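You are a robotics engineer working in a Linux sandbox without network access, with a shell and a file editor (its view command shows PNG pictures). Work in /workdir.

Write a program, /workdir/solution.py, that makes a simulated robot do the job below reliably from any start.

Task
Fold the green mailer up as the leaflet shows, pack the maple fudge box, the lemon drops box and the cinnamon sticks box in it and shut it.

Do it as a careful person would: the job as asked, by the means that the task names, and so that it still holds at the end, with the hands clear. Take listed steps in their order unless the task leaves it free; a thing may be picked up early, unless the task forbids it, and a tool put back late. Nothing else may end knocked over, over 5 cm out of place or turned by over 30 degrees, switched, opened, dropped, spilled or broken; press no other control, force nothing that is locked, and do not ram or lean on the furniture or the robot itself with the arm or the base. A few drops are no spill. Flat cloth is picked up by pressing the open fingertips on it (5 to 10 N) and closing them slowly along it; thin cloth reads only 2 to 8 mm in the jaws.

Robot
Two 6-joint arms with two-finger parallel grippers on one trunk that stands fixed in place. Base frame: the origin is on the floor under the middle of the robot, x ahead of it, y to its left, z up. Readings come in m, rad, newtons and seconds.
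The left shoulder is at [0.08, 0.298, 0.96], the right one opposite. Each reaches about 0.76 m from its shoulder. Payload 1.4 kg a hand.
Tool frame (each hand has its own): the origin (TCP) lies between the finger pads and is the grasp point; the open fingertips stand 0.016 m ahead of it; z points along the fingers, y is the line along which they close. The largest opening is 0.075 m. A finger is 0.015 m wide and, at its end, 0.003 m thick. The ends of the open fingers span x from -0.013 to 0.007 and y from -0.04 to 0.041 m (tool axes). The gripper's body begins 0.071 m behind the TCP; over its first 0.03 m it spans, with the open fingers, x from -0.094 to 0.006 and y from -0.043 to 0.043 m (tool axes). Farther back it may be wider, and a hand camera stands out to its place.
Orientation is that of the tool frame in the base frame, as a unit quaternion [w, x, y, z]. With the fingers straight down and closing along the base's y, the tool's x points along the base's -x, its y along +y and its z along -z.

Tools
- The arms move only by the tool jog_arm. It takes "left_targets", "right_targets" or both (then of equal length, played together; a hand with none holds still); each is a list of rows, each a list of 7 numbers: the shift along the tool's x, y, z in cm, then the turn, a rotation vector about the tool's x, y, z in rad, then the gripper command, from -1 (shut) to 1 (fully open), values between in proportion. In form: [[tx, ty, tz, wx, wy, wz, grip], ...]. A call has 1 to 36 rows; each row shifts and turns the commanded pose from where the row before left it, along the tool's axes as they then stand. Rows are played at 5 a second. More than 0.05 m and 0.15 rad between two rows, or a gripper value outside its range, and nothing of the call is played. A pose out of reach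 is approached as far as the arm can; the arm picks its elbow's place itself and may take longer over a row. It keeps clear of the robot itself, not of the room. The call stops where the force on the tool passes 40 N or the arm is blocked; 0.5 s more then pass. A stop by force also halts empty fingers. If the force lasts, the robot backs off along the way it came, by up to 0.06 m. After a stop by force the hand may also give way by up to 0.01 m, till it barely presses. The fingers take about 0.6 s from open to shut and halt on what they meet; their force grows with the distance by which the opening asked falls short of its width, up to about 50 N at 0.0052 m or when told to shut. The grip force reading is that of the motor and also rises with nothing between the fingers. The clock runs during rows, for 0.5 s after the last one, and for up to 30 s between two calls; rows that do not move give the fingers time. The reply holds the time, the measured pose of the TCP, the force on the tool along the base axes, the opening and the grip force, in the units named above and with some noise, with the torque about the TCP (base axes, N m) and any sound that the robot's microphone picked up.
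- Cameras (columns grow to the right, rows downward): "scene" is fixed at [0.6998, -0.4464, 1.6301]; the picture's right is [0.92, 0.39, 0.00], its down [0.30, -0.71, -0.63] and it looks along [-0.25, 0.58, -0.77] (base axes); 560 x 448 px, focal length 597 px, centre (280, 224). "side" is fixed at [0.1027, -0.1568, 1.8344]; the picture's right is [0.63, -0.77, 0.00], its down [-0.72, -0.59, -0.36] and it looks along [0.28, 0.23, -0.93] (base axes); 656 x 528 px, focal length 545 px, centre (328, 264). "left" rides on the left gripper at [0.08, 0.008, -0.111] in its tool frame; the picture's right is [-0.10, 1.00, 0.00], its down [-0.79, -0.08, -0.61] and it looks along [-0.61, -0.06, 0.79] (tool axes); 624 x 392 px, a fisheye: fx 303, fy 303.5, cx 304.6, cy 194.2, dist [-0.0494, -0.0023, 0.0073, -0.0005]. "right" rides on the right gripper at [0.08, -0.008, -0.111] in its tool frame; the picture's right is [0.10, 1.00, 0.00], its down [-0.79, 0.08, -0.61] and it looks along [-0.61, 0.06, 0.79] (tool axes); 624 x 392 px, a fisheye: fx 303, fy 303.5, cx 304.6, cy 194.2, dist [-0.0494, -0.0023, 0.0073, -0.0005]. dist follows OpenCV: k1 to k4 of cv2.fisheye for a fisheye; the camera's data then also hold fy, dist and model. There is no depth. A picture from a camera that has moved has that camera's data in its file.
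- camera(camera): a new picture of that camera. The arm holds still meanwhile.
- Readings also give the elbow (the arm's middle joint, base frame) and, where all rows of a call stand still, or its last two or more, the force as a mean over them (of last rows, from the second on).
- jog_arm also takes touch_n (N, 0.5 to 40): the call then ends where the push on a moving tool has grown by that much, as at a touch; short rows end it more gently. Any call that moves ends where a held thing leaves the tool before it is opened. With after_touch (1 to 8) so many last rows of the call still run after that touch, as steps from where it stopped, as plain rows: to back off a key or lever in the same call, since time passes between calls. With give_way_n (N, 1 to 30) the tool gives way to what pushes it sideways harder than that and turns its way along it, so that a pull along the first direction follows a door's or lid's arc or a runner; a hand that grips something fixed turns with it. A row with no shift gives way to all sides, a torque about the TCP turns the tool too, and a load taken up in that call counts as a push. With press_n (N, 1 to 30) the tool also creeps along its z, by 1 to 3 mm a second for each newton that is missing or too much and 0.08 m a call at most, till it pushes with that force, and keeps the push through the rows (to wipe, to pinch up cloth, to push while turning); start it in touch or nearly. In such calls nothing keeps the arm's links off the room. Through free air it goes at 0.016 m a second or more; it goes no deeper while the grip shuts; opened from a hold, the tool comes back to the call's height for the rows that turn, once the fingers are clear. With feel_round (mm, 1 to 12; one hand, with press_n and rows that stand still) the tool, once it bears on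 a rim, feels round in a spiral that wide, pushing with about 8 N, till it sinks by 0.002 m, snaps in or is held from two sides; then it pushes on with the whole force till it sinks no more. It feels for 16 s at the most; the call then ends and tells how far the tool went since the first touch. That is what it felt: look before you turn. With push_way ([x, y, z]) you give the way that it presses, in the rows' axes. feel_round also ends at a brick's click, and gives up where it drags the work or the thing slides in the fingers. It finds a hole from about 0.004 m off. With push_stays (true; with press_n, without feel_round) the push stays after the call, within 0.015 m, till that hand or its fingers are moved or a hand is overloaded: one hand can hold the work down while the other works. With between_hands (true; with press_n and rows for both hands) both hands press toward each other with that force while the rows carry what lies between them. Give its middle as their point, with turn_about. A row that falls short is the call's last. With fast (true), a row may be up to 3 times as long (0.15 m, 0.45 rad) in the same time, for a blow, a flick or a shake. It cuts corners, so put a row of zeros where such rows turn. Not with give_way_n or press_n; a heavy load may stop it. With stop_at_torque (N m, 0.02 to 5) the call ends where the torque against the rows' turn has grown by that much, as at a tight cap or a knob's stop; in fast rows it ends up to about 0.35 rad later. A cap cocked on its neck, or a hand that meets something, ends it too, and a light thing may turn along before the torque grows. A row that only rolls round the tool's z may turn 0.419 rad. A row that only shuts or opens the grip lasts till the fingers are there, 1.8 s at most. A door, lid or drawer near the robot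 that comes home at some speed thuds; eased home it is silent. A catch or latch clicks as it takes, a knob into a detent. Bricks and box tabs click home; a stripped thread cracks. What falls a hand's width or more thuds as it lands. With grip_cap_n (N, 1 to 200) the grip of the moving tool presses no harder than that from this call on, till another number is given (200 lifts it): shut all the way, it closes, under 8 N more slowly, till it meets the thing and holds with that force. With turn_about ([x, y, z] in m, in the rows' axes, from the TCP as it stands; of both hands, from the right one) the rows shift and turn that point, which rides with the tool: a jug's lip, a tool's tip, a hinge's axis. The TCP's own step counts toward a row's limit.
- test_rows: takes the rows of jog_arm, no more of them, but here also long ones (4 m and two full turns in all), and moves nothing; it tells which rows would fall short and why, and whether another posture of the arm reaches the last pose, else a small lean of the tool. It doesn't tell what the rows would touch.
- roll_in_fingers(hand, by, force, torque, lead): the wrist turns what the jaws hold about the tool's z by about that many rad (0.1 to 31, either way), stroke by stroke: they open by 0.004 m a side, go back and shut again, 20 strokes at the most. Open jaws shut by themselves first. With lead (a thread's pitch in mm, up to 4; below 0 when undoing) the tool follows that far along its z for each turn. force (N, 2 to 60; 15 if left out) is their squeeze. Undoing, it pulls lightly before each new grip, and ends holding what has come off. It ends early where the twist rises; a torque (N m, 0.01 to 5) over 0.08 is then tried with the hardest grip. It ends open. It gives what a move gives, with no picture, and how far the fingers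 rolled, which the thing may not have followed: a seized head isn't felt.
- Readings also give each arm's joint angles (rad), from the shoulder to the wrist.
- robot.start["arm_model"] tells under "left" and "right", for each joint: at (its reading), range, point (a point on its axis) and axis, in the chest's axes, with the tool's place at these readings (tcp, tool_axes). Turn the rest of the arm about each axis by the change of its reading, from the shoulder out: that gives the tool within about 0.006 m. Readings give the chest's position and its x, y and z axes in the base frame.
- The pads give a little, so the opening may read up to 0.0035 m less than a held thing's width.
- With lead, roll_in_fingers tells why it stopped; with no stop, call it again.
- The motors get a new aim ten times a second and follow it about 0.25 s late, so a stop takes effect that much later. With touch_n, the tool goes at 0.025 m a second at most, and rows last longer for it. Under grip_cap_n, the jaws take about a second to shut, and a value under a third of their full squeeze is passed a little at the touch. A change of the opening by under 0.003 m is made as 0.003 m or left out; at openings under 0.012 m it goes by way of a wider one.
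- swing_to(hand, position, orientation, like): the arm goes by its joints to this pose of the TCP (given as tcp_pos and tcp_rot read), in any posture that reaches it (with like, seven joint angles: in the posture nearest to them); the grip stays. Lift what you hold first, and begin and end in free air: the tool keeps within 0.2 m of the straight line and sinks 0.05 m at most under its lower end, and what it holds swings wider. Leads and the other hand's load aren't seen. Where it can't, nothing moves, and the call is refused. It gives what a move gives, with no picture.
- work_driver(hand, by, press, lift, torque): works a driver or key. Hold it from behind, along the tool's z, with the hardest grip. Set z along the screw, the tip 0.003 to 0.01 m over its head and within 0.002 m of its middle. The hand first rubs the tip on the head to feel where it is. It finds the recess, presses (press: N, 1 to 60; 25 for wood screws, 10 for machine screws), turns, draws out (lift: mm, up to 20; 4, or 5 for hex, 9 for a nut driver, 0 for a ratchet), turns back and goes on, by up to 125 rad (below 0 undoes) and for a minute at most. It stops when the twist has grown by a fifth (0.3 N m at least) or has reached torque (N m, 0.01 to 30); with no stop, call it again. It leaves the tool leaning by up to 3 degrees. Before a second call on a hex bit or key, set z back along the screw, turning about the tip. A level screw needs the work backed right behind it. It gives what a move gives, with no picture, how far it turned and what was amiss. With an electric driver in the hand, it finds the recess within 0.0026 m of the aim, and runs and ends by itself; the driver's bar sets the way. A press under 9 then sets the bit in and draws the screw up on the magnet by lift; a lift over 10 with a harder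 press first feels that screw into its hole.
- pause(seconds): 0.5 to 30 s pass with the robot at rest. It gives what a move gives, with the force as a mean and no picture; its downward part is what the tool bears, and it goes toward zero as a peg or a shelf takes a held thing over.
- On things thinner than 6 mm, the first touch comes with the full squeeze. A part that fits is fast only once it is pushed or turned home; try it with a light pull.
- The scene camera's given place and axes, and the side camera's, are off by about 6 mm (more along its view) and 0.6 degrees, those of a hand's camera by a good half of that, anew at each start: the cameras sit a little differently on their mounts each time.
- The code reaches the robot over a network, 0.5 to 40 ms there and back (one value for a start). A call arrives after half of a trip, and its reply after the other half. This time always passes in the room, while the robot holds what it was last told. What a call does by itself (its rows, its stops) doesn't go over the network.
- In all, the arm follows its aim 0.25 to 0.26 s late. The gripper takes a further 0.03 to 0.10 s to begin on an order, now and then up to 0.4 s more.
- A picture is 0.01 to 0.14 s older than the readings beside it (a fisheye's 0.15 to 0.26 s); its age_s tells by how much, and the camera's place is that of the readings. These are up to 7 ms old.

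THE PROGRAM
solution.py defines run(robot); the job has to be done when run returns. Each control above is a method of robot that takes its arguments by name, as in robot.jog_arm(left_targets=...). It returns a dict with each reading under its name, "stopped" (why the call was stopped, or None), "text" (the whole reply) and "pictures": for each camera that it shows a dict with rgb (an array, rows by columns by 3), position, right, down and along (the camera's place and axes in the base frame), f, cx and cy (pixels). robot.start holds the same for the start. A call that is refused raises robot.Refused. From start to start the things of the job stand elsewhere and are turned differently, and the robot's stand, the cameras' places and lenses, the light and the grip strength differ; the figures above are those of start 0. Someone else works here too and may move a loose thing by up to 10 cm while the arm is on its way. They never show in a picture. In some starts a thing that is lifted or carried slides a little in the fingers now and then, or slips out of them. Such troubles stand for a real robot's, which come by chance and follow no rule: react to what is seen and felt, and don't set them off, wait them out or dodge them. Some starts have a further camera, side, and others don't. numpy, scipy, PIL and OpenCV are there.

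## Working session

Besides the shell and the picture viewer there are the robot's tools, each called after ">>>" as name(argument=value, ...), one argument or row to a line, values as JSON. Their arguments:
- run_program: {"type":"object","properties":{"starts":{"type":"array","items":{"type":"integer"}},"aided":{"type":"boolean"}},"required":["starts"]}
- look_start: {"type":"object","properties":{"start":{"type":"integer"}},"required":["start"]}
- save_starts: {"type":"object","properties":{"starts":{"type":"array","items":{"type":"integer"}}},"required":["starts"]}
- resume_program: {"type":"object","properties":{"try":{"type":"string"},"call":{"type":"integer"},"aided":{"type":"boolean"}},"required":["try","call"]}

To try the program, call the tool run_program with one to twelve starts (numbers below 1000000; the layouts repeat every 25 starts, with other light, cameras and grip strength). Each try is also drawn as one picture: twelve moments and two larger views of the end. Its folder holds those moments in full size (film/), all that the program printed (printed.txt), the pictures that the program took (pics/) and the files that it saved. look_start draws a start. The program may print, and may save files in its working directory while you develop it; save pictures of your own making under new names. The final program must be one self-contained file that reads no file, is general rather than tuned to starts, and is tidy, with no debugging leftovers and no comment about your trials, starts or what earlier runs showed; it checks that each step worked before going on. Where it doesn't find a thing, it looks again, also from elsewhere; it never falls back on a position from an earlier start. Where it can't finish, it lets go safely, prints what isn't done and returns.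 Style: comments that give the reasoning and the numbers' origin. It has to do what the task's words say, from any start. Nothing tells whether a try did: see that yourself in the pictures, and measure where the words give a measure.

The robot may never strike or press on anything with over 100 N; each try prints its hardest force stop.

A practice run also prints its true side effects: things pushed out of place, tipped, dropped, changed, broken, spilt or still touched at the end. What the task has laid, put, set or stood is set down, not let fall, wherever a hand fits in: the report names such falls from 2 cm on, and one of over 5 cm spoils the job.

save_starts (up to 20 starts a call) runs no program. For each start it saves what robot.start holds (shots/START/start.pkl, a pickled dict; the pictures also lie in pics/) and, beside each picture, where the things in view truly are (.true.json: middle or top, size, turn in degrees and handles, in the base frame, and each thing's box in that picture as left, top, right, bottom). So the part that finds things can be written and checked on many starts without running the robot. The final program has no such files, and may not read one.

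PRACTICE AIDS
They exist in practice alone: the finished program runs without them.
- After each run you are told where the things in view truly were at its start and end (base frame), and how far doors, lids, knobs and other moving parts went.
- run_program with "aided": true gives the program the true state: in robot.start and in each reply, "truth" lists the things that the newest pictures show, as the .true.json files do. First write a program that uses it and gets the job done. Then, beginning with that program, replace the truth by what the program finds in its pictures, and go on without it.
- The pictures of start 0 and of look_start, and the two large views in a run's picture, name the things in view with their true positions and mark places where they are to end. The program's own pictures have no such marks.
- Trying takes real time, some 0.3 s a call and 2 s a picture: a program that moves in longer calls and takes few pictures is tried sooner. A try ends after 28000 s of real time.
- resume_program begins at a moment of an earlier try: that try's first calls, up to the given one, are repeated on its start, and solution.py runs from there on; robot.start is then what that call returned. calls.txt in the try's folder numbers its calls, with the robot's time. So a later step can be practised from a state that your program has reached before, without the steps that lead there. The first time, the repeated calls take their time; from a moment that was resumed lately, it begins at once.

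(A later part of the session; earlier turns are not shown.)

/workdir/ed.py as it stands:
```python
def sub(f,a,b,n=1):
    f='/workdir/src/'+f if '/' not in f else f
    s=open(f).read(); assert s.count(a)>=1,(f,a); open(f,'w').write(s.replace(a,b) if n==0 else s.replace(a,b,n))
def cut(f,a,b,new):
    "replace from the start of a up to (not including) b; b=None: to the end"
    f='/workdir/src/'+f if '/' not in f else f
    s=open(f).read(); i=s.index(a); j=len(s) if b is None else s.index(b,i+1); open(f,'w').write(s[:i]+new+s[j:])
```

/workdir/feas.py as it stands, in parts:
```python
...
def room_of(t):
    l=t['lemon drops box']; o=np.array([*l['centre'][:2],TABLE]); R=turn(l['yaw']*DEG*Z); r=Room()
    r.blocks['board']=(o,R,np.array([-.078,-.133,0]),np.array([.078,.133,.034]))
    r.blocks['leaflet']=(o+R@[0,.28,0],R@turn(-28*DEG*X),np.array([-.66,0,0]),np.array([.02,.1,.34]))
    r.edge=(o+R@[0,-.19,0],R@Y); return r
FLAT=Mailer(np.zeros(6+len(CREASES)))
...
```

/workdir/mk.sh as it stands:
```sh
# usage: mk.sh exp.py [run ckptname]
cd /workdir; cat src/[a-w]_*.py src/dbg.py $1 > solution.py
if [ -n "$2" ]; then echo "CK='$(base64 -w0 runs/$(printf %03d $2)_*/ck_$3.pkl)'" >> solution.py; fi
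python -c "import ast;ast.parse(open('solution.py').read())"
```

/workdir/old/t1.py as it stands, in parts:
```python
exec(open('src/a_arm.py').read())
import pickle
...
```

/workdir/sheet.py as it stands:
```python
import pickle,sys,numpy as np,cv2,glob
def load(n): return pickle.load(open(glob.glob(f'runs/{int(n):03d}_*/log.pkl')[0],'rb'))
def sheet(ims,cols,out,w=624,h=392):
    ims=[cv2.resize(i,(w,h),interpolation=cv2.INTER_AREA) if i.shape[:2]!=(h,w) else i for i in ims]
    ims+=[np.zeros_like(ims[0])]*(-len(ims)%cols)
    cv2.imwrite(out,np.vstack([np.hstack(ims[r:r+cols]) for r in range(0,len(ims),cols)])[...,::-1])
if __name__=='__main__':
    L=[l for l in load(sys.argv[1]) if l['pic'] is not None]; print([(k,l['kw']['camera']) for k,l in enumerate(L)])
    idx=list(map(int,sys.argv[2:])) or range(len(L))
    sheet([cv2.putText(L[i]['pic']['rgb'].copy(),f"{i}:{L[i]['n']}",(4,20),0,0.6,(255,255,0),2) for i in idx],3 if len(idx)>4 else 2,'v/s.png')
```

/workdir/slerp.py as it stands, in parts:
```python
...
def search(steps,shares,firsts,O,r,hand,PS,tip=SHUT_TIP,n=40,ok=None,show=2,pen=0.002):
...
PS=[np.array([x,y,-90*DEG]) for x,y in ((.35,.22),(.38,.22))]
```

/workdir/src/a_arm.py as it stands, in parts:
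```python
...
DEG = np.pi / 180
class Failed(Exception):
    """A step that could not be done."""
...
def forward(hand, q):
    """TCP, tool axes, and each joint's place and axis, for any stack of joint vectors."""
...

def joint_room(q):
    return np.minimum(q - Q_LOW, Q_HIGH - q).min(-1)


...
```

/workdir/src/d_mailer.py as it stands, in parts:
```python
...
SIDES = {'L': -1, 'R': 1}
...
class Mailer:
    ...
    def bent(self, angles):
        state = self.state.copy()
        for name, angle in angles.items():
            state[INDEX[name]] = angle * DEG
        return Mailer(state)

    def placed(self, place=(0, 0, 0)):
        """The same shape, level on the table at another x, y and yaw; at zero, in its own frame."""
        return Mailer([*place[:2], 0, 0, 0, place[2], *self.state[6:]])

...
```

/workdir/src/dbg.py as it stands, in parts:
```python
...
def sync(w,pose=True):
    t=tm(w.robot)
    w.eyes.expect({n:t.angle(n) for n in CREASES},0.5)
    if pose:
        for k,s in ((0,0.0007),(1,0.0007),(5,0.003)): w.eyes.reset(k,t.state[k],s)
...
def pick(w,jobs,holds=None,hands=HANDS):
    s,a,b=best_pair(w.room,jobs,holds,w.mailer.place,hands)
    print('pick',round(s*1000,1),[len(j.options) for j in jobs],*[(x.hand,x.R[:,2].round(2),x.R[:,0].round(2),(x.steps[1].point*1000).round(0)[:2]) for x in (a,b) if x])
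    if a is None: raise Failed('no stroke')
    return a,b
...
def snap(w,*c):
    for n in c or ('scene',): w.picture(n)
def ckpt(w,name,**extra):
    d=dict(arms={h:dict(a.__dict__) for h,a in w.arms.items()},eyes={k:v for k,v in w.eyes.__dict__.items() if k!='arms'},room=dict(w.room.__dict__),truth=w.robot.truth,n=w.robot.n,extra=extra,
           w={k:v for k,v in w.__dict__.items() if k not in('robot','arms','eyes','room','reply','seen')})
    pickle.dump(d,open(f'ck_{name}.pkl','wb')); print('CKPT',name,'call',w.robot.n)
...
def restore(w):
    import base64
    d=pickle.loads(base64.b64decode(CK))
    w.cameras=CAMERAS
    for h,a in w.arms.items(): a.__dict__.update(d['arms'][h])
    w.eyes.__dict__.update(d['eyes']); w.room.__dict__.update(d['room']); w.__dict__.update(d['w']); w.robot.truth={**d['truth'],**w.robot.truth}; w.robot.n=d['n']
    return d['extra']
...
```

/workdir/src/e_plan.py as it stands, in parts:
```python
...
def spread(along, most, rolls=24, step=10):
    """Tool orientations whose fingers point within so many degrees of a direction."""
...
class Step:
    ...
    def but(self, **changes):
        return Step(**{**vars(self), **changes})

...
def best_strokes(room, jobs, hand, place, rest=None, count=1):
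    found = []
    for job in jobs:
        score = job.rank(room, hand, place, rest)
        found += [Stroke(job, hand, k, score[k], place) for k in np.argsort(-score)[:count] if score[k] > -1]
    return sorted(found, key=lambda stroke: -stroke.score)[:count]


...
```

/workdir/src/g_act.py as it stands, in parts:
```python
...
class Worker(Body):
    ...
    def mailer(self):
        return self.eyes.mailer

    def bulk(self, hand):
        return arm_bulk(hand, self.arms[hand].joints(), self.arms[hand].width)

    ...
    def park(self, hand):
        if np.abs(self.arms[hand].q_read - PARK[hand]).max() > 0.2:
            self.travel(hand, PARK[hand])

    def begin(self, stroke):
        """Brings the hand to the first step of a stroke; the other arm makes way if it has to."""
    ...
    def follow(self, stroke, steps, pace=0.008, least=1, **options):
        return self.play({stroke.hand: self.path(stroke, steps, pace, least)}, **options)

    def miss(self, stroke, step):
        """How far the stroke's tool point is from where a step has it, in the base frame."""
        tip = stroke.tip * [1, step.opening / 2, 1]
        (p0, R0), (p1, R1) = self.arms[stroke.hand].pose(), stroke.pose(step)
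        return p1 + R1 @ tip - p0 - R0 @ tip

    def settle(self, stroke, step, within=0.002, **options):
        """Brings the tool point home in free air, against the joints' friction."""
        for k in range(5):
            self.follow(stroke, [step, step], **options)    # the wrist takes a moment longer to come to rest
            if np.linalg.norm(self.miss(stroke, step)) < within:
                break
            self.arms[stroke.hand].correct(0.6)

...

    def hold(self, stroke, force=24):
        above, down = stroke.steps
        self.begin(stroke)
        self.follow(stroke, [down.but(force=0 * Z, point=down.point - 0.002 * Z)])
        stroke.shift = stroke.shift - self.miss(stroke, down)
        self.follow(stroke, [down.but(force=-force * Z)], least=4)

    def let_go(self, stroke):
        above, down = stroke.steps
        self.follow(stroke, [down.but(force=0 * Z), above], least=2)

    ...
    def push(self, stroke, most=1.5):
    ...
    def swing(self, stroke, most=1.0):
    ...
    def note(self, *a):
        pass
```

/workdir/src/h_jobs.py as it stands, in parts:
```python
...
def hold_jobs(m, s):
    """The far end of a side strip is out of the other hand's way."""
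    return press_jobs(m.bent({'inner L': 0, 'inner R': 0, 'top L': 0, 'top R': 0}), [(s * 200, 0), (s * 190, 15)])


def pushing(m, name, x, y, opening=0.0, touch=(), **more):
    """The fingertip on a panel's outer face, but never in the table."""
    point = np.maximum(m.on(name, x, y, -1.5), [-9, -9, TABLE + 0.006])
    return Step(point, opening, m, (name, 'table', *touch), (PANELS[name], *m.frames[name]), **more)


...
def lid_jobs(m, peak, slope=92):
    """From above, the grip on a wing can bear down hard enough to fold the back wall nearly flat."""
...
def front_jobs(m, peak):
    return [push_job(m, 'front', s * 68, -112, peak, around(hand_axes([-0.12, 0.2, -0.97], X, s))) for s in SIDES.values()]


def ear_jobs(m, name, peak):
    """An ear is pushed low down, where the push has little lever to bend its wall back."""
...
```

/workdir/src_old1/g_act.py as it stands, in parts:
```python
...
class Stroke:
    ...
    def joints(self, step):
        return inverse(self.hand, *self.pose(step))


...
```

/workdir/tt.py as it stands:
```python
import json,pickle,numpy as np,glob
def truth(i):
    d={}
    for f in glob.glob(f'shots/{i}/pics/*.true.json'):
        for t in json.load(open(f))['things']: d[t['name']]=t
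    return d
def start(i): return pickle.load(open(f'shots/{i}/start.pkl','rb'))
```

```bash
cd /workdir && ls runs/040_start8 runs/040_start8/film | head -60; cat src/f_see.py
```

```text
runs/040_start8:
calls.txt
ck_pinched.pkl
ck_swung.pkl
ck_walls.pkl
film
film.png
log.pkl
pics
printed.txt
solution.py

runs/040_start8/film:
00_109s.png
01_124s.png
02_139s.png
03_174s.png
04_194s.png
05_220s.png
06_245s.png
07_273s.png
08_308s.png
09_352s.png
10_391s.png
11_392s.png


# ------------------------------------------------------------------ seeing
# One Kalman filter holds the mailer's state, each arm's joint errors (a lasting part,
# and a passing part that changes with the posture) and each camera's seat on its mount.
CAMERAS = ('left', 'right', 'scene', 'side')
MAILER = slice(0, 6 + len(CREASES))
LASTING = {hand: slice(MAILER.stop + 12 * k, MAILER.stop + 12 * k + 6) for k, hand in enumerate(HANDS)}
PASSING = {hand: slice(s.stop, s.stop + 6) for hand, s in LASTING.items()}
MOUNT = {name: slice(MAILER.stop + 24 + 6 * k, MAILER.stop + 30 + 6 * k) for k, name in enumerate(CAMERAS)}
PASSING_SIZE = np.array([4, 6, 8, 9, 6, 8]) / 1000
LENS = np.array([0.0805, 0.008, -0.111])
# The fingers' outline as their own camera sees it (mm; y from the pad's face).
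FINGER_OUTLINE = np.array([[6, 11.0, -19], [6, 7.9, -10], [5.5, 2.5, 16], [5.5, 0, 16], [-5, 0, 16], [-22.3, 0, -4], [-28, 0, -12]]) / 1000
SUBTREE = {name: [name] for name in PANELS}
for _name in CREASES[::-1]:
    SUBTREE[PANELS[_name].parent] += SUBTREE[_name]


class View:
    """A picture, and the camera's pose as the filter corrects it."""

    def __init__(self, name, picture, arms):
        self.name, self.data = name, picture
        self.rgb = gaussian_filter(picture['rgb'].astype(np.float32), (0.7, 0.7, 0))
        r, g, b = np.moveaxis(self.rgb, -1, 0)
        self.light = (r + g + b) / 3
        self.excess = g - (r + b) / 2
        self.green = (g - r) / (self.light + 15)    # card about 0.5, grey 0, wood below 0
        self.read = arms[name].seat if name in HANDS else camera_pose(picture)
        self.arms = {hand: (arm.q_read - arm.slack(), arm.width) for hand, arm in arms.items()}

    def place(self, state):
        self.joints = {hand: q + state[LASTING[hand]] + state[PASSING[hand]] for hand, (q, _) in self.arms.items()}
        p, R = self.read
        if self.name in HANDS:
            self.tool = forward(self.name, self.joints[self.name])
            p, R = self.tool[0] + self.tool[1] @ p, self.tool[1] @ R
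        mount = state[MOUNT[self.name]]
        self.eye, self.axes = p + R @ mount[:3], R @ turn(mount[3:])

    def project(self, points):
        d = self.data
        x, y, z = np.moveaxis((points - self.eye) @ self.axes, -1, 0)
        if 'dist' not in d:
            z = np.maximum(z, 1e-3)
            return np.stack([d['cx'] + d['f'] * x / z, d['cy'] + d['f'] * y / z], -1)
        r = np.maximum(np.hypot(x, y), 1e-9)
        a = np.minimum(np.arctan2(r, z), 1.5)
        s = a * np.polyval([*d['dist'][::-1], 1], a * a) / r
        return np.stack([d['cx'] + d['f'] * x * s, d['cy'] + d['fy'] * y * s], -1)

    def rays(self, pixels):
        d = self.data
        u = (pixels - [d['cx'], d['cy']]) / [d['f'], d.get('fy', d['f'])]
        r = np.maximum(np.linalg.norm(u, axis=-1, keepdims=True), 1e-9)
        a = np.arctan(r)
        if 'dist' in d:
            for _ in range(6):
                a = r / np.polyval([*d['dist'][::-1], 1], a * a)
        return np.concatenate([u / r * np.sin(a), np.cos(a)], -1) @ self.axes.T

    def sample(self, image, pixels):
        return map_coordinates(image, [pixels[..., 1], pixels[..., 0]], order=1, mode='nearest')

    def shows(self, points, pad=0.006):
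        """Which points are in the picture and not behind the robot."""
        pixels = self.project(points)
        rows, columns = self.light.shape
        far = np.linalg.norm(points - self.eye, axis=-1)
        rays = (points - self.eye) / far[..., None]
        seen = np.all((pixels > 4) & (pixels < [columns - 5, rows - 5]), -1) & (rays @ self.axes[:, 2] > 0.5)
        for hand, q in self.joints.items():
            opening = self.arms[hand][1]
            if hand == self.name:
                p, R = self.tool[:2]
                mask = np.zeros((rows, columns), np.uint8)
                plate = np.array([[x, y, z] for x in (0.008, -0.094) for y in (-0.062, 0.062) for z in (-0.056, -0.097)])
                for part in (*np.split(finger_points(p, R, opening), 2), p + plate @ R.T):
                    cv2.fillConvexPoly(mask, cv2.convexHull(self.project(part).astype(np.int32)), 1)
                mask[mask[:, columns // 2].argmax() if opening > 0.03 else rows * 5 // 6:] = 1
                seen &= self.sample(cv2.dilate(mask, np.ones((13, 13), np.uint8)), pixels) == 0
            else:
                centres, radii = arm_bulk(hand, q, opening)
                along = np.clip(rays @ (centres - self.eye).T, 0, far[..., None])
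                seen &= np.all(np.linalg.norm(self.eye + along[..., None] * rays[..., None, :] - centres, axis=-1) > radii + pad, -1)
        for low, high in TRUNK:
            a, b = (np.array(low) - self.eye) / rays, (np.array(high) + pad - self.eye) / rays
            enter, leave = np.minimum(a, b).max(-1), np.maximum(a, b).min(-1)
            seen &= ~((enter < leave) & (enter < far) & (leave > 0))
        return seen

    def hits(self, mailer, pixels):
        """The nearest panel along each pixel's ray (-1 for none), and how far off it is."""
        rays = self.rays(pixels)
        which, far = np.full(rays.shape[:-1], -1), np.full(rays.shape[:-1], 9.0)
        for k, (name, panel) in enumerate(PANELS.items()):
            R, t = mailer.frames[name]
            eye, way = (self.eye - t) @ R, rays @ R
            for z in (-CARD / 2, CARD / 2):
                s = (z - eye[2]) / (way[..., 2] + 1e-12)
                hit = (s > 0) & (s < far) & (panel.outside(eye + s[..., None] * way) < 1e-4)
                which[hit], far[hit] = k, s[hit]
        return which, far

    def camera_motion(self, points):
        """How points seem to move, for each entry of the filter that moves this camera."""
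        moves = np.zeros((len(points), MOUNT['side'].stop, 3))
        moves[:, MOUNT[self.name]] = -np.concatenate([self.axes.T + 0 * points[:, None], np.cross(self.axes.T, (points - self.eye)[:, None])], 1)
        if self.name in HANDS:
            moves[:, LASTING[self.name]] = moves[:, PASSING[self.name]] = -np.cross(self.tool[3], points[:, None] - self.tool[2])
        return moves

    def slope(self, points, normals):
        """Pixels along each normal for a metre along each base axis."""
        return dot((self.project(points[:, None] + 1e-4 * np.eye(3)) - self.project(points)[:, None]) / 1e-4, normals[:, None])

    def normals(self, points, along, outward):
        pixels = self.project(points)
        t = unit(self.project(points + 1e-4 * along) - pixels + 1e-12)
        n = np.c_[t[:, 1], -t[:, 0]]
        return pixels, n * np.sign(dot(self.project(points + 1e-4 * outward) - pixels, n) + 1e-15)[:, None]


def rim_samples():
    rows = []
    for k, panel in enumerate(PANELS.values()):
        for j, (a, e, n) in enumerate(zip(panel.corners, panel.edges, panel.normals)):
            count = int(np.linalg.norm(e) / 0.005)
            rows += [[k, 10 * k + j, *(a + e * (i + 0.5) / count), *unit(e), *n] for i in range(count) if count > 1]
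    rows = np.array(rows)
    notch = (np.abs(rows[:, 2]) < 0.014) & (rows[:, 3] < -0.12)
    tabs = (np.abs(rows[:, 2]) > 0.24) & (np.abs(np.abs(rows[:, 3]) - 0.03) < 0.014)
    return rows[~notch & ~tabs]


RIM = rim_samples()


class Edges:
    """The mailer's edges that a view should show, each with its line of search."""

    def __init__(self, view, mailer):
        panel = RIM[:, 0].astype(int)
        R, t = (np.array([mailer.frames[name][k] for name in PANELS])[panel] for k in (0, 1))
        points, along, outward = (np.einsum('nij,nj->ni', R, RIM[:, k:k + 3]) for k in (2, 5, 8))
        points += t
        pixels, normals = view.normals(points, along, outward)
        # of the card's two faces, the one that lies farther out in the picture makes the outline
        thick = R[:, :, 2] * CARD / 2
        points += thick * np.sign(dot(view.project(points + thick) - pixels, normals))[:, None]
        pixels = view.project(points)
        far = np.linalg.norm(points - view.eye, axis=1)
        (inside, near), (outside, beyond) = (view.hits(mailer, pixels + d * normals) for d in (-1.5, 2.5))
        free = (outside < 0) & (view.hits(mailer, pixels + 6 * normals)[0] < 0)
        keep = view.shows(points) & (inside >= 0) & (near > far - 0.012) & free
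        self.points, self.pixels, self.normals, self.far = points[keep], pixels[keep], normals[keep], far[keep]
        self.panel, self.edge, self.free = panel[keep], RIM[keep, 1].astype(int), free[keep]
        moves = view.camera_motion(self.points)
        moves[:, :3], moves[:, 3:6] = np.eye(3), np.cross(np.eye(3), (self.points - mailer.frames['floor'][1])[:, None])
        names = np.array(list(PANELS))[self.panel]
        for name in CREASES:
            R, t = mailer.frames[name]
            moved = np.isin(names, SUBTREE[name])
            moves[moved, INDEX[name]] = np.cross(mailer.hinge(name), self.points[moved] - t - R @ PANELS[name].crease)
        self.slopes = np.einsum('nij,nj->ni', moves, view.slope(self.points, self.normals))


def find_steps(view, image, pixels, normals, reach):
    """Along each normal, the likeliest step from card to something else: its offset, and whether there is one."""
    s = np.arange(-reach.max(initial=0) // 1 - 3, reach.max(initial=0) + 3.6, 0.5)
    line = pixels[:, None] + normals[:, None] * s[:, None]
    green, excess = view.sample(image, line), view.sample(view.excess, line)
    rows, columns = view.light.shape
    inside = np.all((line > 1) & (line < [columns - 2, rows - 2]), -1)
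    mid, before, after = s[4:-4], green[:, :-8], green[:, 8:]
    drop = np.clip(before, -0.3, 0.35) - np.clip(after, -0.3, 0.35)
    fall = excess[:, 3:-5] - excess[:, 5:-3]
    peak = (fall >= np.roll(fall, 1, 1)) & (fall >= np.roll(fall, -1, 1)) & inside[:, :-8] & inside[:, 8:]
    score = drop * peak * (before > 0.12) * (after < 0.55 * before) * (np.abs(mid) <= reach[:, None]) * (drop > 0.15)
    k = np.clip((score * np.exp(-(mid / reach[:, None]) ** 2)).argmax(1), 1, len(mid) - 2)
    n = np.arange(len(k))
    a, b, c = fall[n, k - 1], fall[n, k], fall[n, k + 1]
    return mid[k] + np.clip(0.25 * (c - a) / np.maximum(2 * b - a - c, 1e-6), -0.5, 0.5), score[n, k] > 0


class Tracker:
    def __init__(self, arms):
        self.arms = arms
        size = np.zeros(MOUNT['side'].stop)
        size[MAILER] = [0.02, 0.02, 0.0003, 0.001, 0.001, 0.1] + [0.002] * len(CREASES)
        for name in CAMERAS:    # the task's figures for the mounts; for the joints, its 2 to 6 degrees
            size[MOUNT[name]] = np.array([0.006, 0.006, 0.009, 0.0105, 0.0105, 0.0105]) * (0.6 if name in HANDS else 1)
        for hand in HANDS:
            size[LASTING[hand]], size[PASSING[hand]] = [0.02, 0.03, 0.04, 0.04, 0.04, 0.04], PASSING_SIZE
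        self.state, self.spread = np.zeros(len(size)), np.diag(size ** 2)
        self.posture = {hand: arms[hand].q_read for hand in HANDS}

    @property
    def mailer(self):
        return Mailer(self.state[MAILER])

    def sigma(self, name):
        return np.sqrt(self.spread[INDEX[name], INDEX[name]]) / DEG

    def reset(self, index, value, size):
        self.state[index] = value
        self.spread[index] = self.spread[:, index] = 0
        self.spread[index, index] = size ** 2

    def expect(self, angles, size):
        for name, angle in angles.items():
            self.reset(INDEX[name], angle * DEG, size * DEG)

    def loosen(self, shift, angle):
        """The mailer may have slid by so many metres and turned by so many degrees."""
        for k, size in ((0, shift), (1, shift), (5, angle * DEG)):
            self.spread[k, k] += size ** 2

    def follow_arms(self):
        for hand, arm in self.arms.items():
            moved = np.abs(arm.q_read - self.posture[hand])
            keep = np.exp(-np.minimum(moved, 0.02) * 10 - moved.sum() / 2)
            s = PASSING[hand]
            self.state[s] *= keep
            self.spread[s] *= keep[:, None]
            self.spread[:, s] *= keep
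            self.spread[s, s] += np.diag((1 - keep ** 2) * PASSING_SIZE ** 2)
            self.posture[hand], arm.error = arm.q_read, self.state[LASTING[hand]] + self.state[s]

    def solve(self, state, slopes, offsets, sigmas, groups, scale):
        """One robust Gauss-Newton step. Samples along one edge share their errors, so they count as three."""
        share = np.minimum(1, 3 / np.bincount(groups)[groups]) / sigmas ** 2
        wanted = offsets + slopes @ (state - self.state)
        prior, left = np.linalg.inv(self.spread), offsets
        for k in range(6):
            weight = share / (1 + (left / np.maximum(scale / 1.5 ** k, sigmas)) ** 2) ** 2
            spread = np.linalg.inv(prior + slopes.T * weight @ slopes)
            change = spread @ (slopes.T @ (weight * wanted))
            left = wanted - slopes @ change
        return self.state + change, spread, left

    def fit(self, views, state=None, rounds=7):
        """Fits the model's edges to the pictures. Gives state, spread and, by panel, the edge samples expected and found."""
        state, spread = self.state if state is None else state, self.spread
        for k in range(rounds):
            parts = []
            for n, view in enumerate(views):
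                view.place(state)
                e = Edges(view, Mailer(state[MAILER]))
                pixel = view.data['f'] / e.far / 1000    # pixels to a millimetre
                doubt = np.sqrt(np.maximum(dot(e.slopes @ (spread + self.spread / 4 ** k), e.slopes), 0))
                reach = np.clip(2.5 * doubt + 2 + pixel, 3, 40)
                offsets, found = find_steps(view, view.green, e.pixels, e.normals, reach)
                parts.append((e.slopes, offsets, np.hypot(0.4, 0.45 * pixel), e.edge + 200 * n, reach, found, e.panel))
            slopes, offsets, sigmas, groups, reach, found, panel = map(np.concatenate, zip(*parts))
            good = found.copy()
            if found.any():
                state, spread, left = self.solve(state, slopes[found], offsets[found], sigmas[found], groups[found], reach[found])
                good[found] = np.abs(left) < 3 * sigmas[found]
                self.left = np.median(np.abs(left))
        return state, spread, np.bincount(panel, minlength=len(PANELS)), np.bincount(panel[good], minlength=len(PANELS))

    def accept(self, state, spread):
        self.state, self.spread = state, (spread + spread.T) / 2
        self.follow_arms()

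    def fit_fingers(self, view):
        """Finds a hand camera's seat from its own open fingertips, seen against the card."""
        state, opening = self.state, view.arms[view.name][1]
        # the dark fingers mirror some green, so here the plain excess of green tells card from finger
        card = 0.35 * view.excess / max(10, np.percentile(view.excess[120:240, 180:440], 75))
        t = np.linspace(0.1, 0.9, 6)[:, None]
        local = np.vstack([a + (b - a) * t for a, b in zip(FINGER_OUTLINE, FINGER_OUTLINE[1:])])
        along = np.repeat(np.diff(FINGER_OUTLINE, axis=0), len(t), 0)
        local, along, inward = (np.vstack([v * [1, s, 1] for s in (1, -1)]) for v in
                                (local + opening / 2 * Y, along, [0, 0.005, -0.02] - local))
        groups, shift = np.arange(len(local)) // len(t), np.zeros((len(local), 2))
        for k, reach in enumerate((4, 4, 3, 3)):
            view.place(state)
            p, R = view.tool[:2]
            points = p + local @ R.T
            pixels, normals = view.normals(points, along @ R.T, inward @ R.T)
            if k == 0:
                tries = np.stack(np.meshgrid(np.arange(-32, 33), np.arange(-26, 27)), -1).reshape(-1, 1, 2)
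                fit = np.clip(view.sample(card, pixels + tries - 2 * normals) - view.sample(card, pixels + tries + 2 * normals), -0.3, 0.3)
                shift = np.vstack([np.broadcast_to(tries[half.sum(1).argmax()], (half.shape[1], 2)) for half in np.split(fit, 2, 1)])
            offsets, found = find_steps(view, card, pixels + shift, normals, np.full(len(local), float(reach)))
            offsets, shift = offsets + dot(shift, normals), 0 * shift
            if min(half.mean() for half in np.split(found, 2)) < 0.5:
                return False
            slopes = np.einsum('nij,nj->ni', view.camera_motion(points), view.slope(points, normals))
            slopes[:, :MOUNT['left'].start] = 0
            state, spread, left = self.solve(state, slopes[found], offsets[found], np.full(found.sum(), 0.9), groups[found], np.full(found.sum(), 60.0 if k == 0 else 4.0))
        self.finger_left = np.array([np.mean(left[groups[found] == g]) if np.any(groups[found] == g) else np.nan for g in range(12)])
        if np.median(np.abs(left)) > 1:
            return False
        self.accept(state, spread)
        return True
```

View /workdir/start0/pics/000_scene.png

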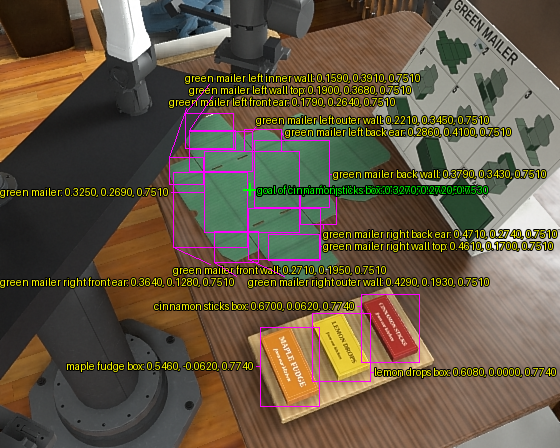

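```bash
cd /workdir && cat ed.py && cut -c1-200 runs/036_*/printed.txt | tail -32; cat src/e20.py src/e22.py
```

```text
def sub(f,a,b,n=1):
    f='/workdir/src/'+f if '/' not in f else f
    s=open(f).read(); assert s.count(a)>=1,(f,a); open(f,'w').write(s.replace(a,b) if n==0 else s.replace(a,b,n))
def cut(f,a,b,new):
    "replace from the start of a up to (not including) b; b=None: to the end"
    f='/workdir/src/'+f if '/' not in f else f
    s=open(f).read(); i=s.index(a); j=len(s) if b is None else s.index(b,i+1); open(f,'w').write(s[:i]+new+s[j:])
pick 11.2 [6, 6] ('right', array([0, 0.17, -0.98]), array([0, -0.98, -0.17]), array([256, -15])) ('left', array([0, 0, -1]), array([0.26, -0.97, 0]), array([-200, 0]))
186 low: off [-1 1 0] F [2 -4 2] Ft [-2 3 -2] front~66 back~71 lid~-7 feR=77 beR=70 wingR~-4 
189 under: off [7 3 -2] F [5 -3 3] Ft [-4 0 -2]  
191 s0: off [-4 5 1] F [-3 4 -4] outerL=2 outerR=3 TILT2 
195 s1: off [3 -1 -2] F [3 2 -4] Ft [-3 0 -1] outerR=13 topR=11 innerR=10 moved [1 -3 -1] 
198 s2: off [0 -6 -1] F [2 1 -4] Ft [-4 2 0] outerR=21 topR=28 innerR=12 moved [1 -4 -1] 
203 s3: off [0 -1 -1] F [5 -5 -1] Ft [-5 3 1] back~68 beR=77 outerR=63 topR=19 innerR=6 TILT3 moved [1 -4 -1] 
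210 s4: off [5 -1 -2] w 29.7 F [10 -5 1] Ft [-5 2 0] feR=110 beR=111 outerR=98 topR=38 innerR=12 TILT2 moved [1 -4 -1] 
212 s5: off [-12 0 10] rot [1 3 1] w 69.9 F [7 -4 1] Ft [-6 3 0] back~66 outerL=-0 feR=108 beR=109 outerR=96 topR=56 innerR=18 moved [1 -4 -1] 
216 s6: off [-2 -2 2] w 61.0 F [8 -5 0] Ft [-22 14 2] feR=91 beR=91 outerR=88 topR=62 innerR=57 moved [1 -4 -1] 
219 s7: off [1 1 4] w 40.5 F [-9 4 5] Ft [-10 7 -1] topR=52 innerR=88 moved [1 -4 -1] 
222 s8: off [16 0 6] rot [-1 -3 -2] w 30.8 F [13 -7 6] Ft [-5 3 -4] outerR=90 topR=46 innerR=104 moved [1 -4 -1] 
225 shut: off [15 -1 6] rot [-1 -3 -1] w 29.4 F [9 -4 10] Ft [-5 3 -4] topR=39 innerR=111 moved [1 -4 -1] 
rce: [-3.09, -9.75, 9.58]
right_torque: [0.63, -0.08, -0.43]
right_grip_width: 0.0294
right_grip_force: 28.5
right_joint angles: [0.979, 1.056, 0.0, 0.899, 1.059, 1.752, 0.979]
right_elbow: [0.1988, -0.093, 1.0903]
right joints allow a turn about the tool's z of: [1.047, -3.142]
chest position: [-0.0003, -0.0004, 0.9599]
chest axes: [[1.0, 0.0, 0.0003], [0.0, 1.0, 0.0004], [-0.0003, -0.0004, 1.0]]
CKPT shut call 227
Stopped: stopped in row 9 (right hand): the held thing left the tool; the commanded pose is now the measured one
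229 off: off [-6 -1 -14] w 30.5 F [1 0 -1] outerL=2 topL=2 feR=87 beR=87 outerR=85 topR=37 innerR=85 TILT4 moved [1 -4 -1] 
def main(w):
    restore(w); sync(w)
    for side in 'RL':
        H=None
        for wall in ('back','front'):
            n=f'{wall} ear {side}'; m=w.mailer.placed(); s=-SIDES[side]
            S,H2=pick(w,ear_jobs(m,n,140),press_jobs(m,[(s*200,0),(s*140,0)]),[H and other(H.hand)] if H else HANDS)
            if H is None:
                H=H2; w.park(S.hand); w.hold(H)
            w.take(S)
            for i,st in enumerate(S.steps[1:-1]):
                w.track(S,[st],0.008); w.note(f'{n} {i}',S,st)
            w.track(S,[st]); w.note('again',S,st); snap(w)
            w.wait(3); w.arms[S.hand].trim=np.zeros(6)
            w.follow(S,[S.steps[-3],S.steps[-4],S.steps[-1]]); w.note('out',S,S.steps[-1]); sync(w)
        w.let_go(H); ckpt(w,'ears'+side)
    snap(w,'scene','side')
def main(w):
    restore(w); sync(w); m=w.mailer.placed()
    J=strip_jobs(m,'R')
    S,H=pick(w,J[2:4],press_jobs(m,[(-200,0),(-140,0)]))
    w.park(S.hand); w.hold(H); w.take(S)
    st=S.steps[1].but(point=S.steps[1].point-0.022*Z); w.settle(S,st); w.note('low',S,st)
    st=st.but(point=st.point-0.026*X+0.002*Z); w.track(S,[st]); w.note('under',S,st)
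    for i,st in enumerate(S.steps[2:-1]):
        w.track(S,[st],0.008,grip_cap_n=30); w.note(f's{i}',S,st)
        if i in (3,5,6,7,8): snap(w,'scene',S.hand)
    w.follow(S,[st.but(shut=True)],least=6); w.note('shut',S,st); print(w.reply['text'][-400:]); snap(w,'scene',S.hand)
    ckpt(w,'shut')
    w.follow(S,[st.but(opening=0.03,point=st.point-0.01*X)],least=3); w.follow(S,S.steps[-1:]); w.note('off',S,S.steps[-1]); snap(w,'scene','side',S.hand)
```

```bash
cd /workdir && python - <<'E'
from ed import *
sub('a_arm.py','def joint_room(q):','''def wrist_lever(hand, q):
    """The longest lever that an upright force at the fingertips has on a wrist joint."""
    p, R, at, axes = forward(hand, q)
    return np.abs(np.cross(axes, (p + 0.016 * R[..., 2])[..., None, :] - at)[..., 3:, 2]).max(-1)


def joint_room(q):''')
cut('g_act.py','    def hold(self','    def let_go','''    def hold(self, stroke):
        """Presses the blank on the table, as hard as the wrist may without counting as blocked."""
        above, down = stroke.steps
        self.begin(stroke)
        force = min(24, 2.6 / wrist_lever(stroke.hand, stroke.joints(down)))
        print('hold force', force)
        self.settle(stroke, down.but(force=0 * Z, point=down.point + 0.012 * Z), 0.003)
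        for share in (1, 0.7):
            self.follow(stroke, [down.but(force=0 * Z, point=down.point - 0.002 * Z)])
            stroke.shift = -self.miss(stroke, down)
            if self.follow(stroke, [down.but(force=-share * force * Z)], least=4):
                return
        raise Failed('the mailer cannot be held down')

''')
E
cat > src/e25.py <<'E'
def held(w,H,S):
    if H is not None: w.let_go(H)
    w.park(S[1].hand); w.park(S[0].hand); w.hold(S[1]); w.note('hold',S[1],S[1].steps[1]); sync(w); return S
def main(w):
    ex=restore(w); m=w.mailer.placed()
    S,H=held(w,None,pick(w,lid_jobs(m,154),hold_jobs(m,1))); w.swing(S,2.5); sync(w); snap(w); m=w.mailer.placed()
    S,_=pick(w,front_jobs(m,155)[:1],None,['left']); w.push(S,2.5); sync(w); snap(w); ckpt(w,'walls',H=(H.R,H.tip,H.shift,H.place,H.steps[1].point))
    for wall in('back','front'):
        m=w.mailer.placed(); J=ear_jobs(m,wall+' ear L',145); print([len(j.options) for j in J])
        S=best_strokes(w.room,J,'left',m.place*0+w.mailer.place,w.bulk('right'))[0]; w.push(S); sync(w); snap(w)
    w.let_go(H); sync(w); ckpt(w,'earsL')
E
sh mk.sh src/e25.py 40 swung
```

```text
(no output)
```

>>> resume_program(
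  try="040_start8",
  call=168,
  aided=true,
)

```text
start 8: the program crashed; ended at 389 s after 84 calls; force stops 0; side effects: gift mailer right inner is still touched; picture: runs/041_start8/film.png
truly, at the start (base frame, m): green mailer middle [0.401, 0.186, 0.751], turned -44.0 degrees; maple fudge box middle [0.581, -0.098, 0.774], turned -45.0 degrees; green mailer inside top [0.404, 0.189, 0.753], turned -44.0 degrees; lemon drops box middle [0.643, -0.035, 0.774], turned -45.0 degrees; cinnamon sticks box middle [0.706, 0.027, 0.774], turned -45.0 degrees; green mailer left outer wall middle [0.308, 0.275, 0.751], turned to -0.0 degrees (shut 90.0, open 0.0); green mailer left front ear middle [0.255, 0.2, 0.751], turned to -0.0 degrees (shut 90.0, open 0.0); green mailer left wall top middle [0.279, 0.302, 0.751], turned to 0.0 degrees (shut 90.0, open 0.0); green mailer left inner wall middle [0.252, 0.328, 0.751], turned to 0.0 degrees (shut 90.0, open 0.0); green mailer left back ear middle [0.38, 0.331, 0.751], turned to 0.0 degrees (shut 90.0, open 0.0); green mailer front wall middle [0.338, 0.12, 0.751], turned to 0.0 degrees (shut 90.0, open 0.0); green mailer back wall middle [0.465, 0.253, 0.751], turned to -0.0 degrees (shut 90.0, open 0.0); green mailer right front ear middle [0.422, 0.041, 0.751], turned to -0.0 degrees (shut 90.0, open 0.0); green mailer left lid wing middle [0.448, 0.393, 0.751], turned to 0.0 degrees (shut 90.0, open 0.0); green mailer right outer wall middle [0.495, 0.097, 0.751], turned to -0.0 degrees (shut 90.0, open 0.0); green mailer lid middle [0.527, 0.318, 0.751], turned to -0.0 degrees (shut 90.0, open 0.0)
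truly, at the end (base frame, m): green mailer middle [0.345, 0.216, 0.752], turned -93.0 degrees; maple fudge box middle [0.581, -0.098, 0.774], turned -45.0 degrees; green mailer inside top [0.349, 0.216, 0.753], turned -93.0 degrees; lemon drops box middle [0.643, -0.035, 0.774], turned -45.0 degrees; cinnamon sticks box middle [0.706, 0.027, 0.774], turned -45.0 degrees; green mailer right inner wall middle [0.335, 0.01, 0.751], turned to 4.6 degrees (shut 90.0, open 0.0); green mailer right wall top middle [0.337, 0.049, 0.752], turned to -4.6 degrees (shut 90.0, open 0.0); green mailer right outer wall middle [0.339, 0.087, 0.752], turned to -0.0 degrees (shut 90.0, open 0.0); green mailer left front ear middle [0.281, 0.329, 0.787], turned to -37.1 degrees (shut 90.0, open 0.0); green mailer right back ear middle [0.412, 0.104, 0.786], turned to -39.2 degrees (shut 90.0, open 0.0); green mailer front wall middle [0.291, 0.219, 0.787], turned to 94.4 degrees (shut 90.0, open 0.0); green mailer right front ear middle [0.271, 0.11, 0.787], turned to -37.1 degrees (shut 90.0, open 0.0); green mailer left outer wall middle [0.351, 0.345, 0.752], turned to 0.4 degrees (shut 90.0, open 0.0); green mailer right lid wing middle [0.426, 0.104, 0.869], turned to -4.8 degrees (shut 90.0, open 0.0); green mailer left wall top middle [0.353, 0.384, 0.752], turned to -0.9 degrees (shut 90.0, open 0.0); green mailer left lid wing middle [0.435, 0.321, 0.869], turned to -0.2 degrees (shut 90.0, open 0.0)
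truly, parts that move: green mailer left outer wall turns from 90 (shut) to 0 (open) degrees: -0 at the start, -7.1 to 2.3 on the way, 0.4 at the end; green mailer left front ear turns from 90 (shut) to 0 (open) degrees: -0 at the start, -74.2 to -0 on the way, -37.1 at the end; green mailer left wall top turns from 90 (shut) to 0 (open) degrees: 0 at the start, -5.8 to 7.9 on the way, -0.9 at the end; green mailer left inner wall turns from 90 (shut) to 0 (open) degrees: 0 at the start, 0 to 46.4 on the way, 12.3 at the end; green mailer left back ear turns from 90 (shut) to 0 (open) degrees: 0 at the start, -71 to 0.7 on the way, -39.2 at the end; green mailer front wall turns from 90 (shut) to 0 (open) degrees: 0 at the start, 0 to 161.6 on the way, 94.4 at the end; green mailer back wall turns from 90 (shut) to 0 (open) degrees: -0 at the start, -0 to 90.4 on the way, 90.1 at the end; green mailer right front ear turns from 90 (shut) to 0 (open) degrees: -0 at the start, -74.2 to -0 on the way, -37.1 at the end
d pose is now the measured one
176 hold: off [-5 -7 -3] w 69.4 F [-2 4 19] front=69 back=62 innerL~12 wingR=-5 outerR=-2 topR=-6 innerR=7 
185 grip: off [0 -7 4] w 2.2 F [0 0 1] Ft [3 -13 -1] back=51 lid=38 wingL=2 outerR=-6 topR=-4 TILT2 moved [2 9 -2] 
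188 arc0: off [1 10 5] w 2.2 F [-1 6 3] Ft [5 -17 -6] back=66 lid=28 outerR=-4 moved [1 9 -3] 
190 arc1: off [0 10 3] rot [3 0 0] w 2.2 F [-1 7 4] Ft [2 -12 -5] back=76 lid=18 moved [1 9 -3] 
192 arc2: off [-1 9 2] w 2.2 F [-1 7 3] Ft [2 -13 -5] back=89 lid=6 moved [1 9 -3] 
194 arc3: off [-2 2 -1] w 2.2 F [0 7 4] Ft [1 -9 -4] back~110 lid=-16 moved [1 9 -3] 
196 arc4: off [-2 3 -2] w 2.2 F [-2 7 5] Ft [2 -10 -3] back~121 lid=-27 outerR=-2 moved [1 9 -3] 
198 arc5: off [-2 3 -5] w 2.2 F [-2 7 5] Ft [2 -13 1] back~136 lid=-42 moved [1 8 -3] 
200 arc6: off [-1 8 2] w 2.4 F [-2 7 11] Ft [-1 -12 1] back~140 lid=-44 beL=-5 beR=-5 moved [1 8 -3] 
202 arc7: off [-2 7 7] w 2.4 F [-1 5 21] Ft [4 -17 -4] back~145 lid=-48 beL=-16 outerL=2 beR=-16 outerR=-5 TILT2 moved [1 8 -3] 
218 peak7: off [-3 -5 -6] w 2.4 F [-1 6 4] Ft [1 -14 6] back~160 lid=-67 beL=-70 wingL=0 beR=-70 outerR=-2 
221 away: off [-1 2 2] w 69.9 F [4 -6 -1] Ft [4 -12 -2] back~91 lid=-31 beL=-39 outerL=1 beR=-39 moved [1 -2 0] 
pick 10.5 [27] ('left', array([0.12, -0.01, -0.99]), array([-0.99, 0.02, -0.12]), array([-68, -91]))
230 arc0: off [-3 0 1] F [1 -5 0] Ft [-1 -11 5]  
232 arc1: off [-1 -7 1] F [1 -6 0] Ft [-3 -9 2] front=80 
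234 arc2: off [0 -6 -1] F [2 -4 1] Ft [-1 -9 2] front=98 
236 arc3: off [0 -6 0] F [1 -7 1] Ft [0 -10 1] front=116 
238 arc4: off [1 -3 0] F [2 -7 4] Ft [-1 -8 1] front=136 innerR=5 
240 arc5: off [1 -8 9] F [2 -9 17] Ft [-3 -9 -9] front=143 feL=-10 feR=-10 outerR=0 
248 peak3: off [1 -1 -3] F [5 -4 18] Ft [-6 -9 -17] front=158 feL=-61 feR=-61 
251 away: off [-3 2 0] F [1 -1 -4] Ft [-4 -9 2] front=94 feL=-37 feR=-37 
CKPT walls call 252
[0]
Traceback (most recent call last):
  File "solution.py", line 1525, in run
    try: main(w)
         ~~~~^^^
  File "solution.py", line 1537, in main
    S=best_strokes(w.room,J,'left',m.place*0+w.mailer.place,w.bulk('right'))[0]; w.push(S); sync(w); snap(w)
      ~~~~~~~~~~~~~~~~~~~~~~~~~~~~~~~~~~~~~~~~~~~~~~~~~~~~~~~~~~~~~~~~~~~~~~^^^
IndexError: list index out of range
```

```bash
cd /workdir && head -5 runs/041_start8/printed.txt | cut -c1-250; ls runs/041_start8/pics; python - <<'E'
from lib import *
L=load(41)
pics=[l['pic']['rgb'] for l in L if l['pic'] is not None]
print(len(pics))
ims=[cv2.resize(p,(840,int(840*p.shape[0]/p.shape[1]))) for p in (pics[1],pics[-1])]
cv2.imwrite('v/s.png',np.hstack(ims)[...,::-1])
E
```

```text
pick 3.5 [6, 6] ('left', array([0.17, -0.98, 0]), array([0.98, 0.17, 0]), array([-104, 126])) ('right', array([-0.62, 0.17, -0.77]), array([0.74, -0.2, -0.64]), array([190, 15]))
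hold force 22.542482933916222
Stopped: stopped in row 5 (right hand): the arm was blocked (hand on something outside); the commanded pose is now the measured one
176 hold: off [-5 -7 -3] w 69.4 F [-2 4 19] front=69 back=62 innerL~12 wingR=-5 outerR=-2 topR=-6 innerR=7 
185 grip: off [0 -7 4] w 2.2 F [0 0 1] Ft [3 -13 -1] back=51 lid=38 wingL=2 outerR=-6 topR=-4 TILT2 moved [2 9 -2] 
215_left.json
215_left.png
260_scene.json
260_scene.png
263_left.json
263_left.png
291_scene.json
291_scene.png
4
```

View /workdir/v/s.png

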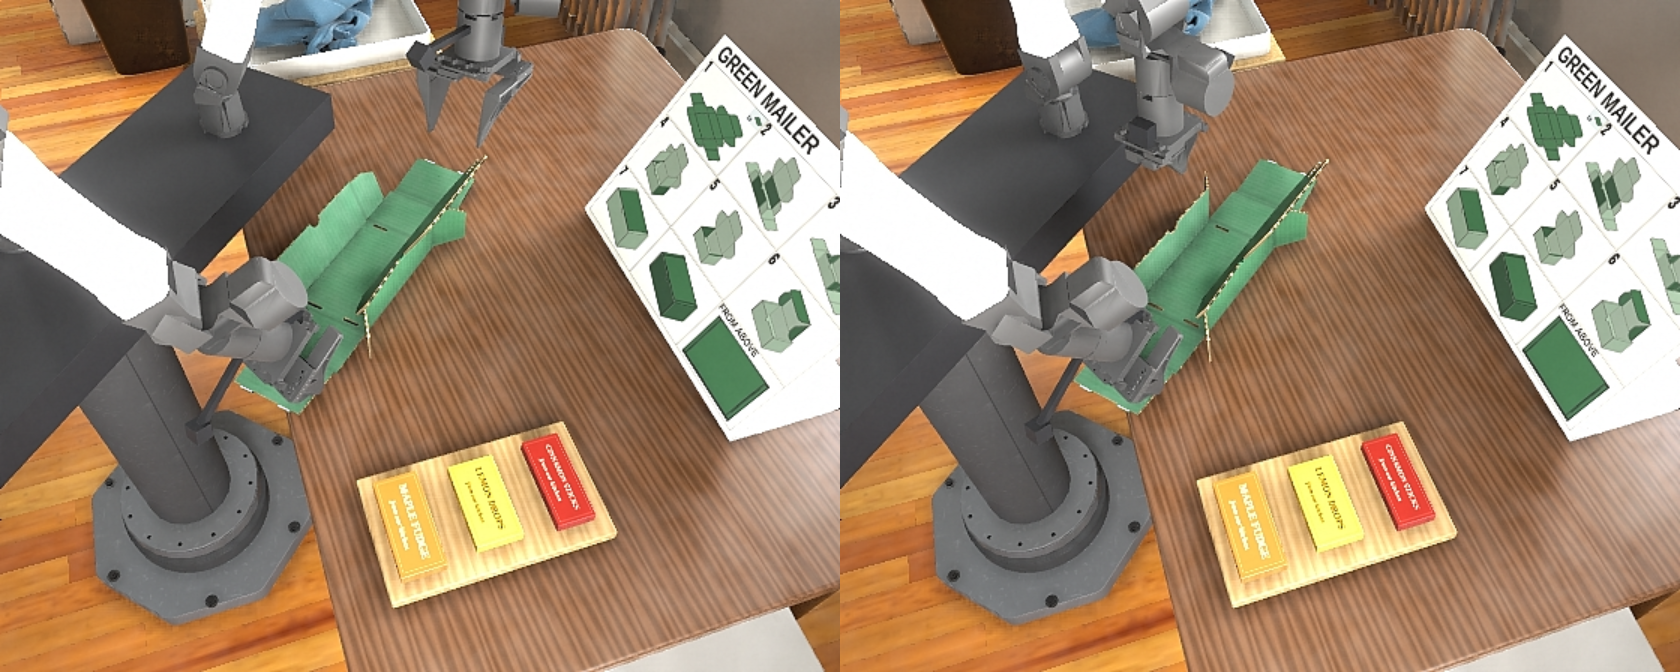

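```bash
cd /workdir && cat slerp.py feas.py; cat sheet.py
```

```text
from feas import *
def score(step,O,tips,r,hand,PS,first=False):
    p,R=step.pose(O,tips); s=np.minimum(hand_room(p,R,step.opening,step.mailer,step.touch),0.02)
    if first: s=s-0.7*np.linalg.norm(p+(R@(tips*[1,step.opening/2,1])[...,None])[...,0]-step.point,axis=1)
    for P in PS:
        k=np.flatnonzero(s>-0.004)
        if len(k): s[k]=np.minimum(s[k],r.clearance(hand,inverse(hand,*to_room(P,p[k],R[k])),step.opening,None,step.mailer,P,0.022))
    return s
def search(steps,shares,firsts,O,r,hand,PS,tip=SHUT_TIP,n=40,ok=None,show=2,pen=0.002):
    T=np.broadcast_to(tip,(len(O),3))
    a=np.min([score(s,O,T,r,hand,PS,f) for s,u,f in zip(steps,shares,firsts) if u==0],0)
    b=np.min([score(s,O,T,r,hand,PS,f) for s,u,f in zip(steps,shares,firsts) if u==1],0)
    if ok is not None: b[~ok]=-1
    B=np.argsort(-b)[:n]; pairs=[]
    for j in B:
        d=Rotation.from_matrix(O@O[j].T).magnitude(); v=np.minimum(a,b[j])-pen*d-1*(d>1.7)
        pairs+=[(i,j) for i in np.argsort(-v)[:8]]
    I,J=np.array(pairs).T; W=Rotation.from_matrix(O[I]@np.swapaxes(O[J],1,2)).as_rotvec()
    S=np.array([score(s,Rotation.from_rotvec(W*(1-u)).as_matrix()@O[J],np.broadcast_to(tip,(len(J),3)),r,hand,PS,f) for s,u,f in zip(steps,shares,firsts)])
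    print('  ends',round(a.max()*1000,1),round(b.max()*1000,1))
    for k in np.argsort(-(S.min(0)-pen*np.linalg.norm(W,axis=1)))[:show]:
        print('  ',(S[:,k]*1000).round(0),'start z',O[I[k]][:,2].round(2),'x',O[I[k]][:,0].round(2),'end z',O[J[k]][:,2].round(2),'x',O[J[k]][:,0].round(2),round(np.linalg.norm(W[k])/DEG))
PS=[np.array([x,y,-90*DEG]) for x,y in ((.35,.22),(.38,.22))]
from lib import *
import sys,time
def room_of(t):
    l=t['lemon drops box']; o=np.array([*l['centre'][:2],TABLE]); R=turn(l['yaw']*DEG*Z); r=Room()
    r.blocks['board']=(o,R,np.array([-.078,-.133,0]),np.array([.078,.133,.034]))
    r.blocks['leaflet']=(o+R@[0,.28,0],R@turn(-28*DEG*X),np.array([-.66,0,0]),np.array([.02,.1,.34]))
    r.edge=(o+R@[0,-.19,0],R@Y); return r
FLAT=Mailer(np.zeros(6+len(CREASES)))
def grid(i,m=FLAT):
    t=truth(i); r=room_of(t); c=t['green mailer']; p0=np.array([*c['centre'][:2],c['yaw']*DEG])
    P=np.array([p0+[x,y,a*DEG] for x in np.arange(-.18,.19,.03) for y in np.arange(-.18,.19,.03) for a in range(-75,76,15)])
    return r,p0,P[(r.fits(m,P)>0)|(np.abs(P-p0).sum(1)<1e-6)]
def cost(P,p0): return np.hypot(*(P-p0)[:,:2].T)+0.15*np.abs((P-p0)[:,2])
def sc(r,jobs,P,hands=HANDS): return np.max([j.rank(r,h,P).max(1,initial=-1) for j in jobs for h in hands],0)
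import pickle,sys,numpy as np,cv2,glob
def load(n): return pickle.load(open(glob.glob(f'runs/{int(n):03d}_*/log.pkl')[0],'rb'))
def sheet(ims,cols,out,w=624,h=392):
    ims=[cv2.resize(i,(w,h),interpolation=cv2.INTER_AREA) if i.shape[:2]!=(h,w) else i for i in ims]
    ims+=[np.zeros_like(ims[0])]*(-len(ims)%cols)
    cv2.imwrite(out,np.vstack([np.hstack(ims[r:r+cols]) for r in range(0,len(ims),cols)])[...,::-1])
if __name__=='__main__':
    L=[l for l in load(sys.argv[1]) if l['pic'] is not None]; print([(k,l['kw']['camera']) for k,l in enumerate(L)])
    idx=list(map(int,sys.argv[2:])) or range(len(L))
    sheet([cv2.putText(L[i]['pic']['rgb'].copy(),f"{i}:{L[i]['n']}",(4,20),0,0.6,(255,255,0),2) for i in idx],3 if len(idx)>4 else 2,'v/s.png')
```

```bash
cd /workdir && cat > t1.py <<'E'
from slerp import *
r=room_of(truth(8)); PS=[np.array([x,y,a*DEG]) for x,y,a in ((.345,.216,-93),(.36,.225,-88))]
base={'front':92,'back':91,'lid':-31,'inner L':10,'inner R':8,**{f'{w} ear {s}':-38 for w in('front','back') for s in 'LR'}}
m=FLAT.bent(base); O=spread(-Z,60,18,12); print(len(O))
for name,hand,y in (('back ear L','left',90),('back ear R','right',90),('front ear L','left',-90),('front ear R','right',-90)):
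    s=SIDES[name[-1]]; t=time.time()
    at=lambda a:pushing(m.bent({name:a}),name,s*133,y)
    start=at(-58).but(mailer=m,touch=())
    steps=[start.but(back=0.04),start]+[at(a) for a in(-38,0,40,80,115,145)]
    print(name,hand)
    search(steps,[0,0,0,0.1,0.4,0.7,1,1],[0,0,0,0,0,0,0,1],O,r,hand,PS,n=25); print(time.time()-t)
E
python t1.py
```

```text
1530
back ear L left
  ends -3.6 11.5
   [8 -4 -3 -2 1 0 6 8] start z [0.72 0.18 -0.67] x [0.67 -0.43 0.61] end z [0.61 0.62 -0.5] x [0.73 -0.68 0.05] 43
   [8 -4 -3 6 13 14 14 4] start z [0.72 0.18 -0.67] x [0.67 -0.43 0.61] end z [0.08 0.19 -0.98] x [0.94 0.31 0.13] 55
5.0757458209991455
back ear R right
  ends 4.5 11.9
   [13 5 4 14 8 14 14 10] start z [-0.86 -0.06 -0.5] x [0.11 -0.99 -0.07] end z [-0.46 0.58 -0.67] x [-0.33 -0.81 -0.48] 46
   [12 4 7 9 8 13 13 4] start z [-0.72 -0.18 -0.67] x [-0.63 -0.24 0.74] end z [-0.46 0.58 -0.67] x [-0.78 -0.62 0] 61
5.189769744873047
front ear L left
  ends 13.9 10.1
   [20 10 12 15 14 14 10 11] start z [0.21 0.03 -0.98] x [0.98 -0.03 0.2] end z [0.58 -0.12 -0.81] x [0.82 0.01 0.58] 25
   [20 11 10 15 14 14 10 11] start z [0.13 -0.16 -0.98] x [0.99 -0.01 0.13] end z [0.58 -0.12 -0.81] x [0.82 0.01 0.58] 28
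5.562710523605347
front ear R right
  ends 11.6 10.3
   [20 11 14 15 16 15 12 10] start z [-0.4 -0.06 -0.91] x [0.86 -0.38 -0.35] end z [-0.58 -0.09 -0.81] x [0.81 -0.05 -0.58] 23
   [17 11 15 12 14 14 12 10] start z [-0.21 -0.03 -0.98] x [0.98 -0.03 -0.2] end z [-0.58 -0.09 -0.81] x [0.81 -0.05 -0.58] 24
5.637011766433716
```

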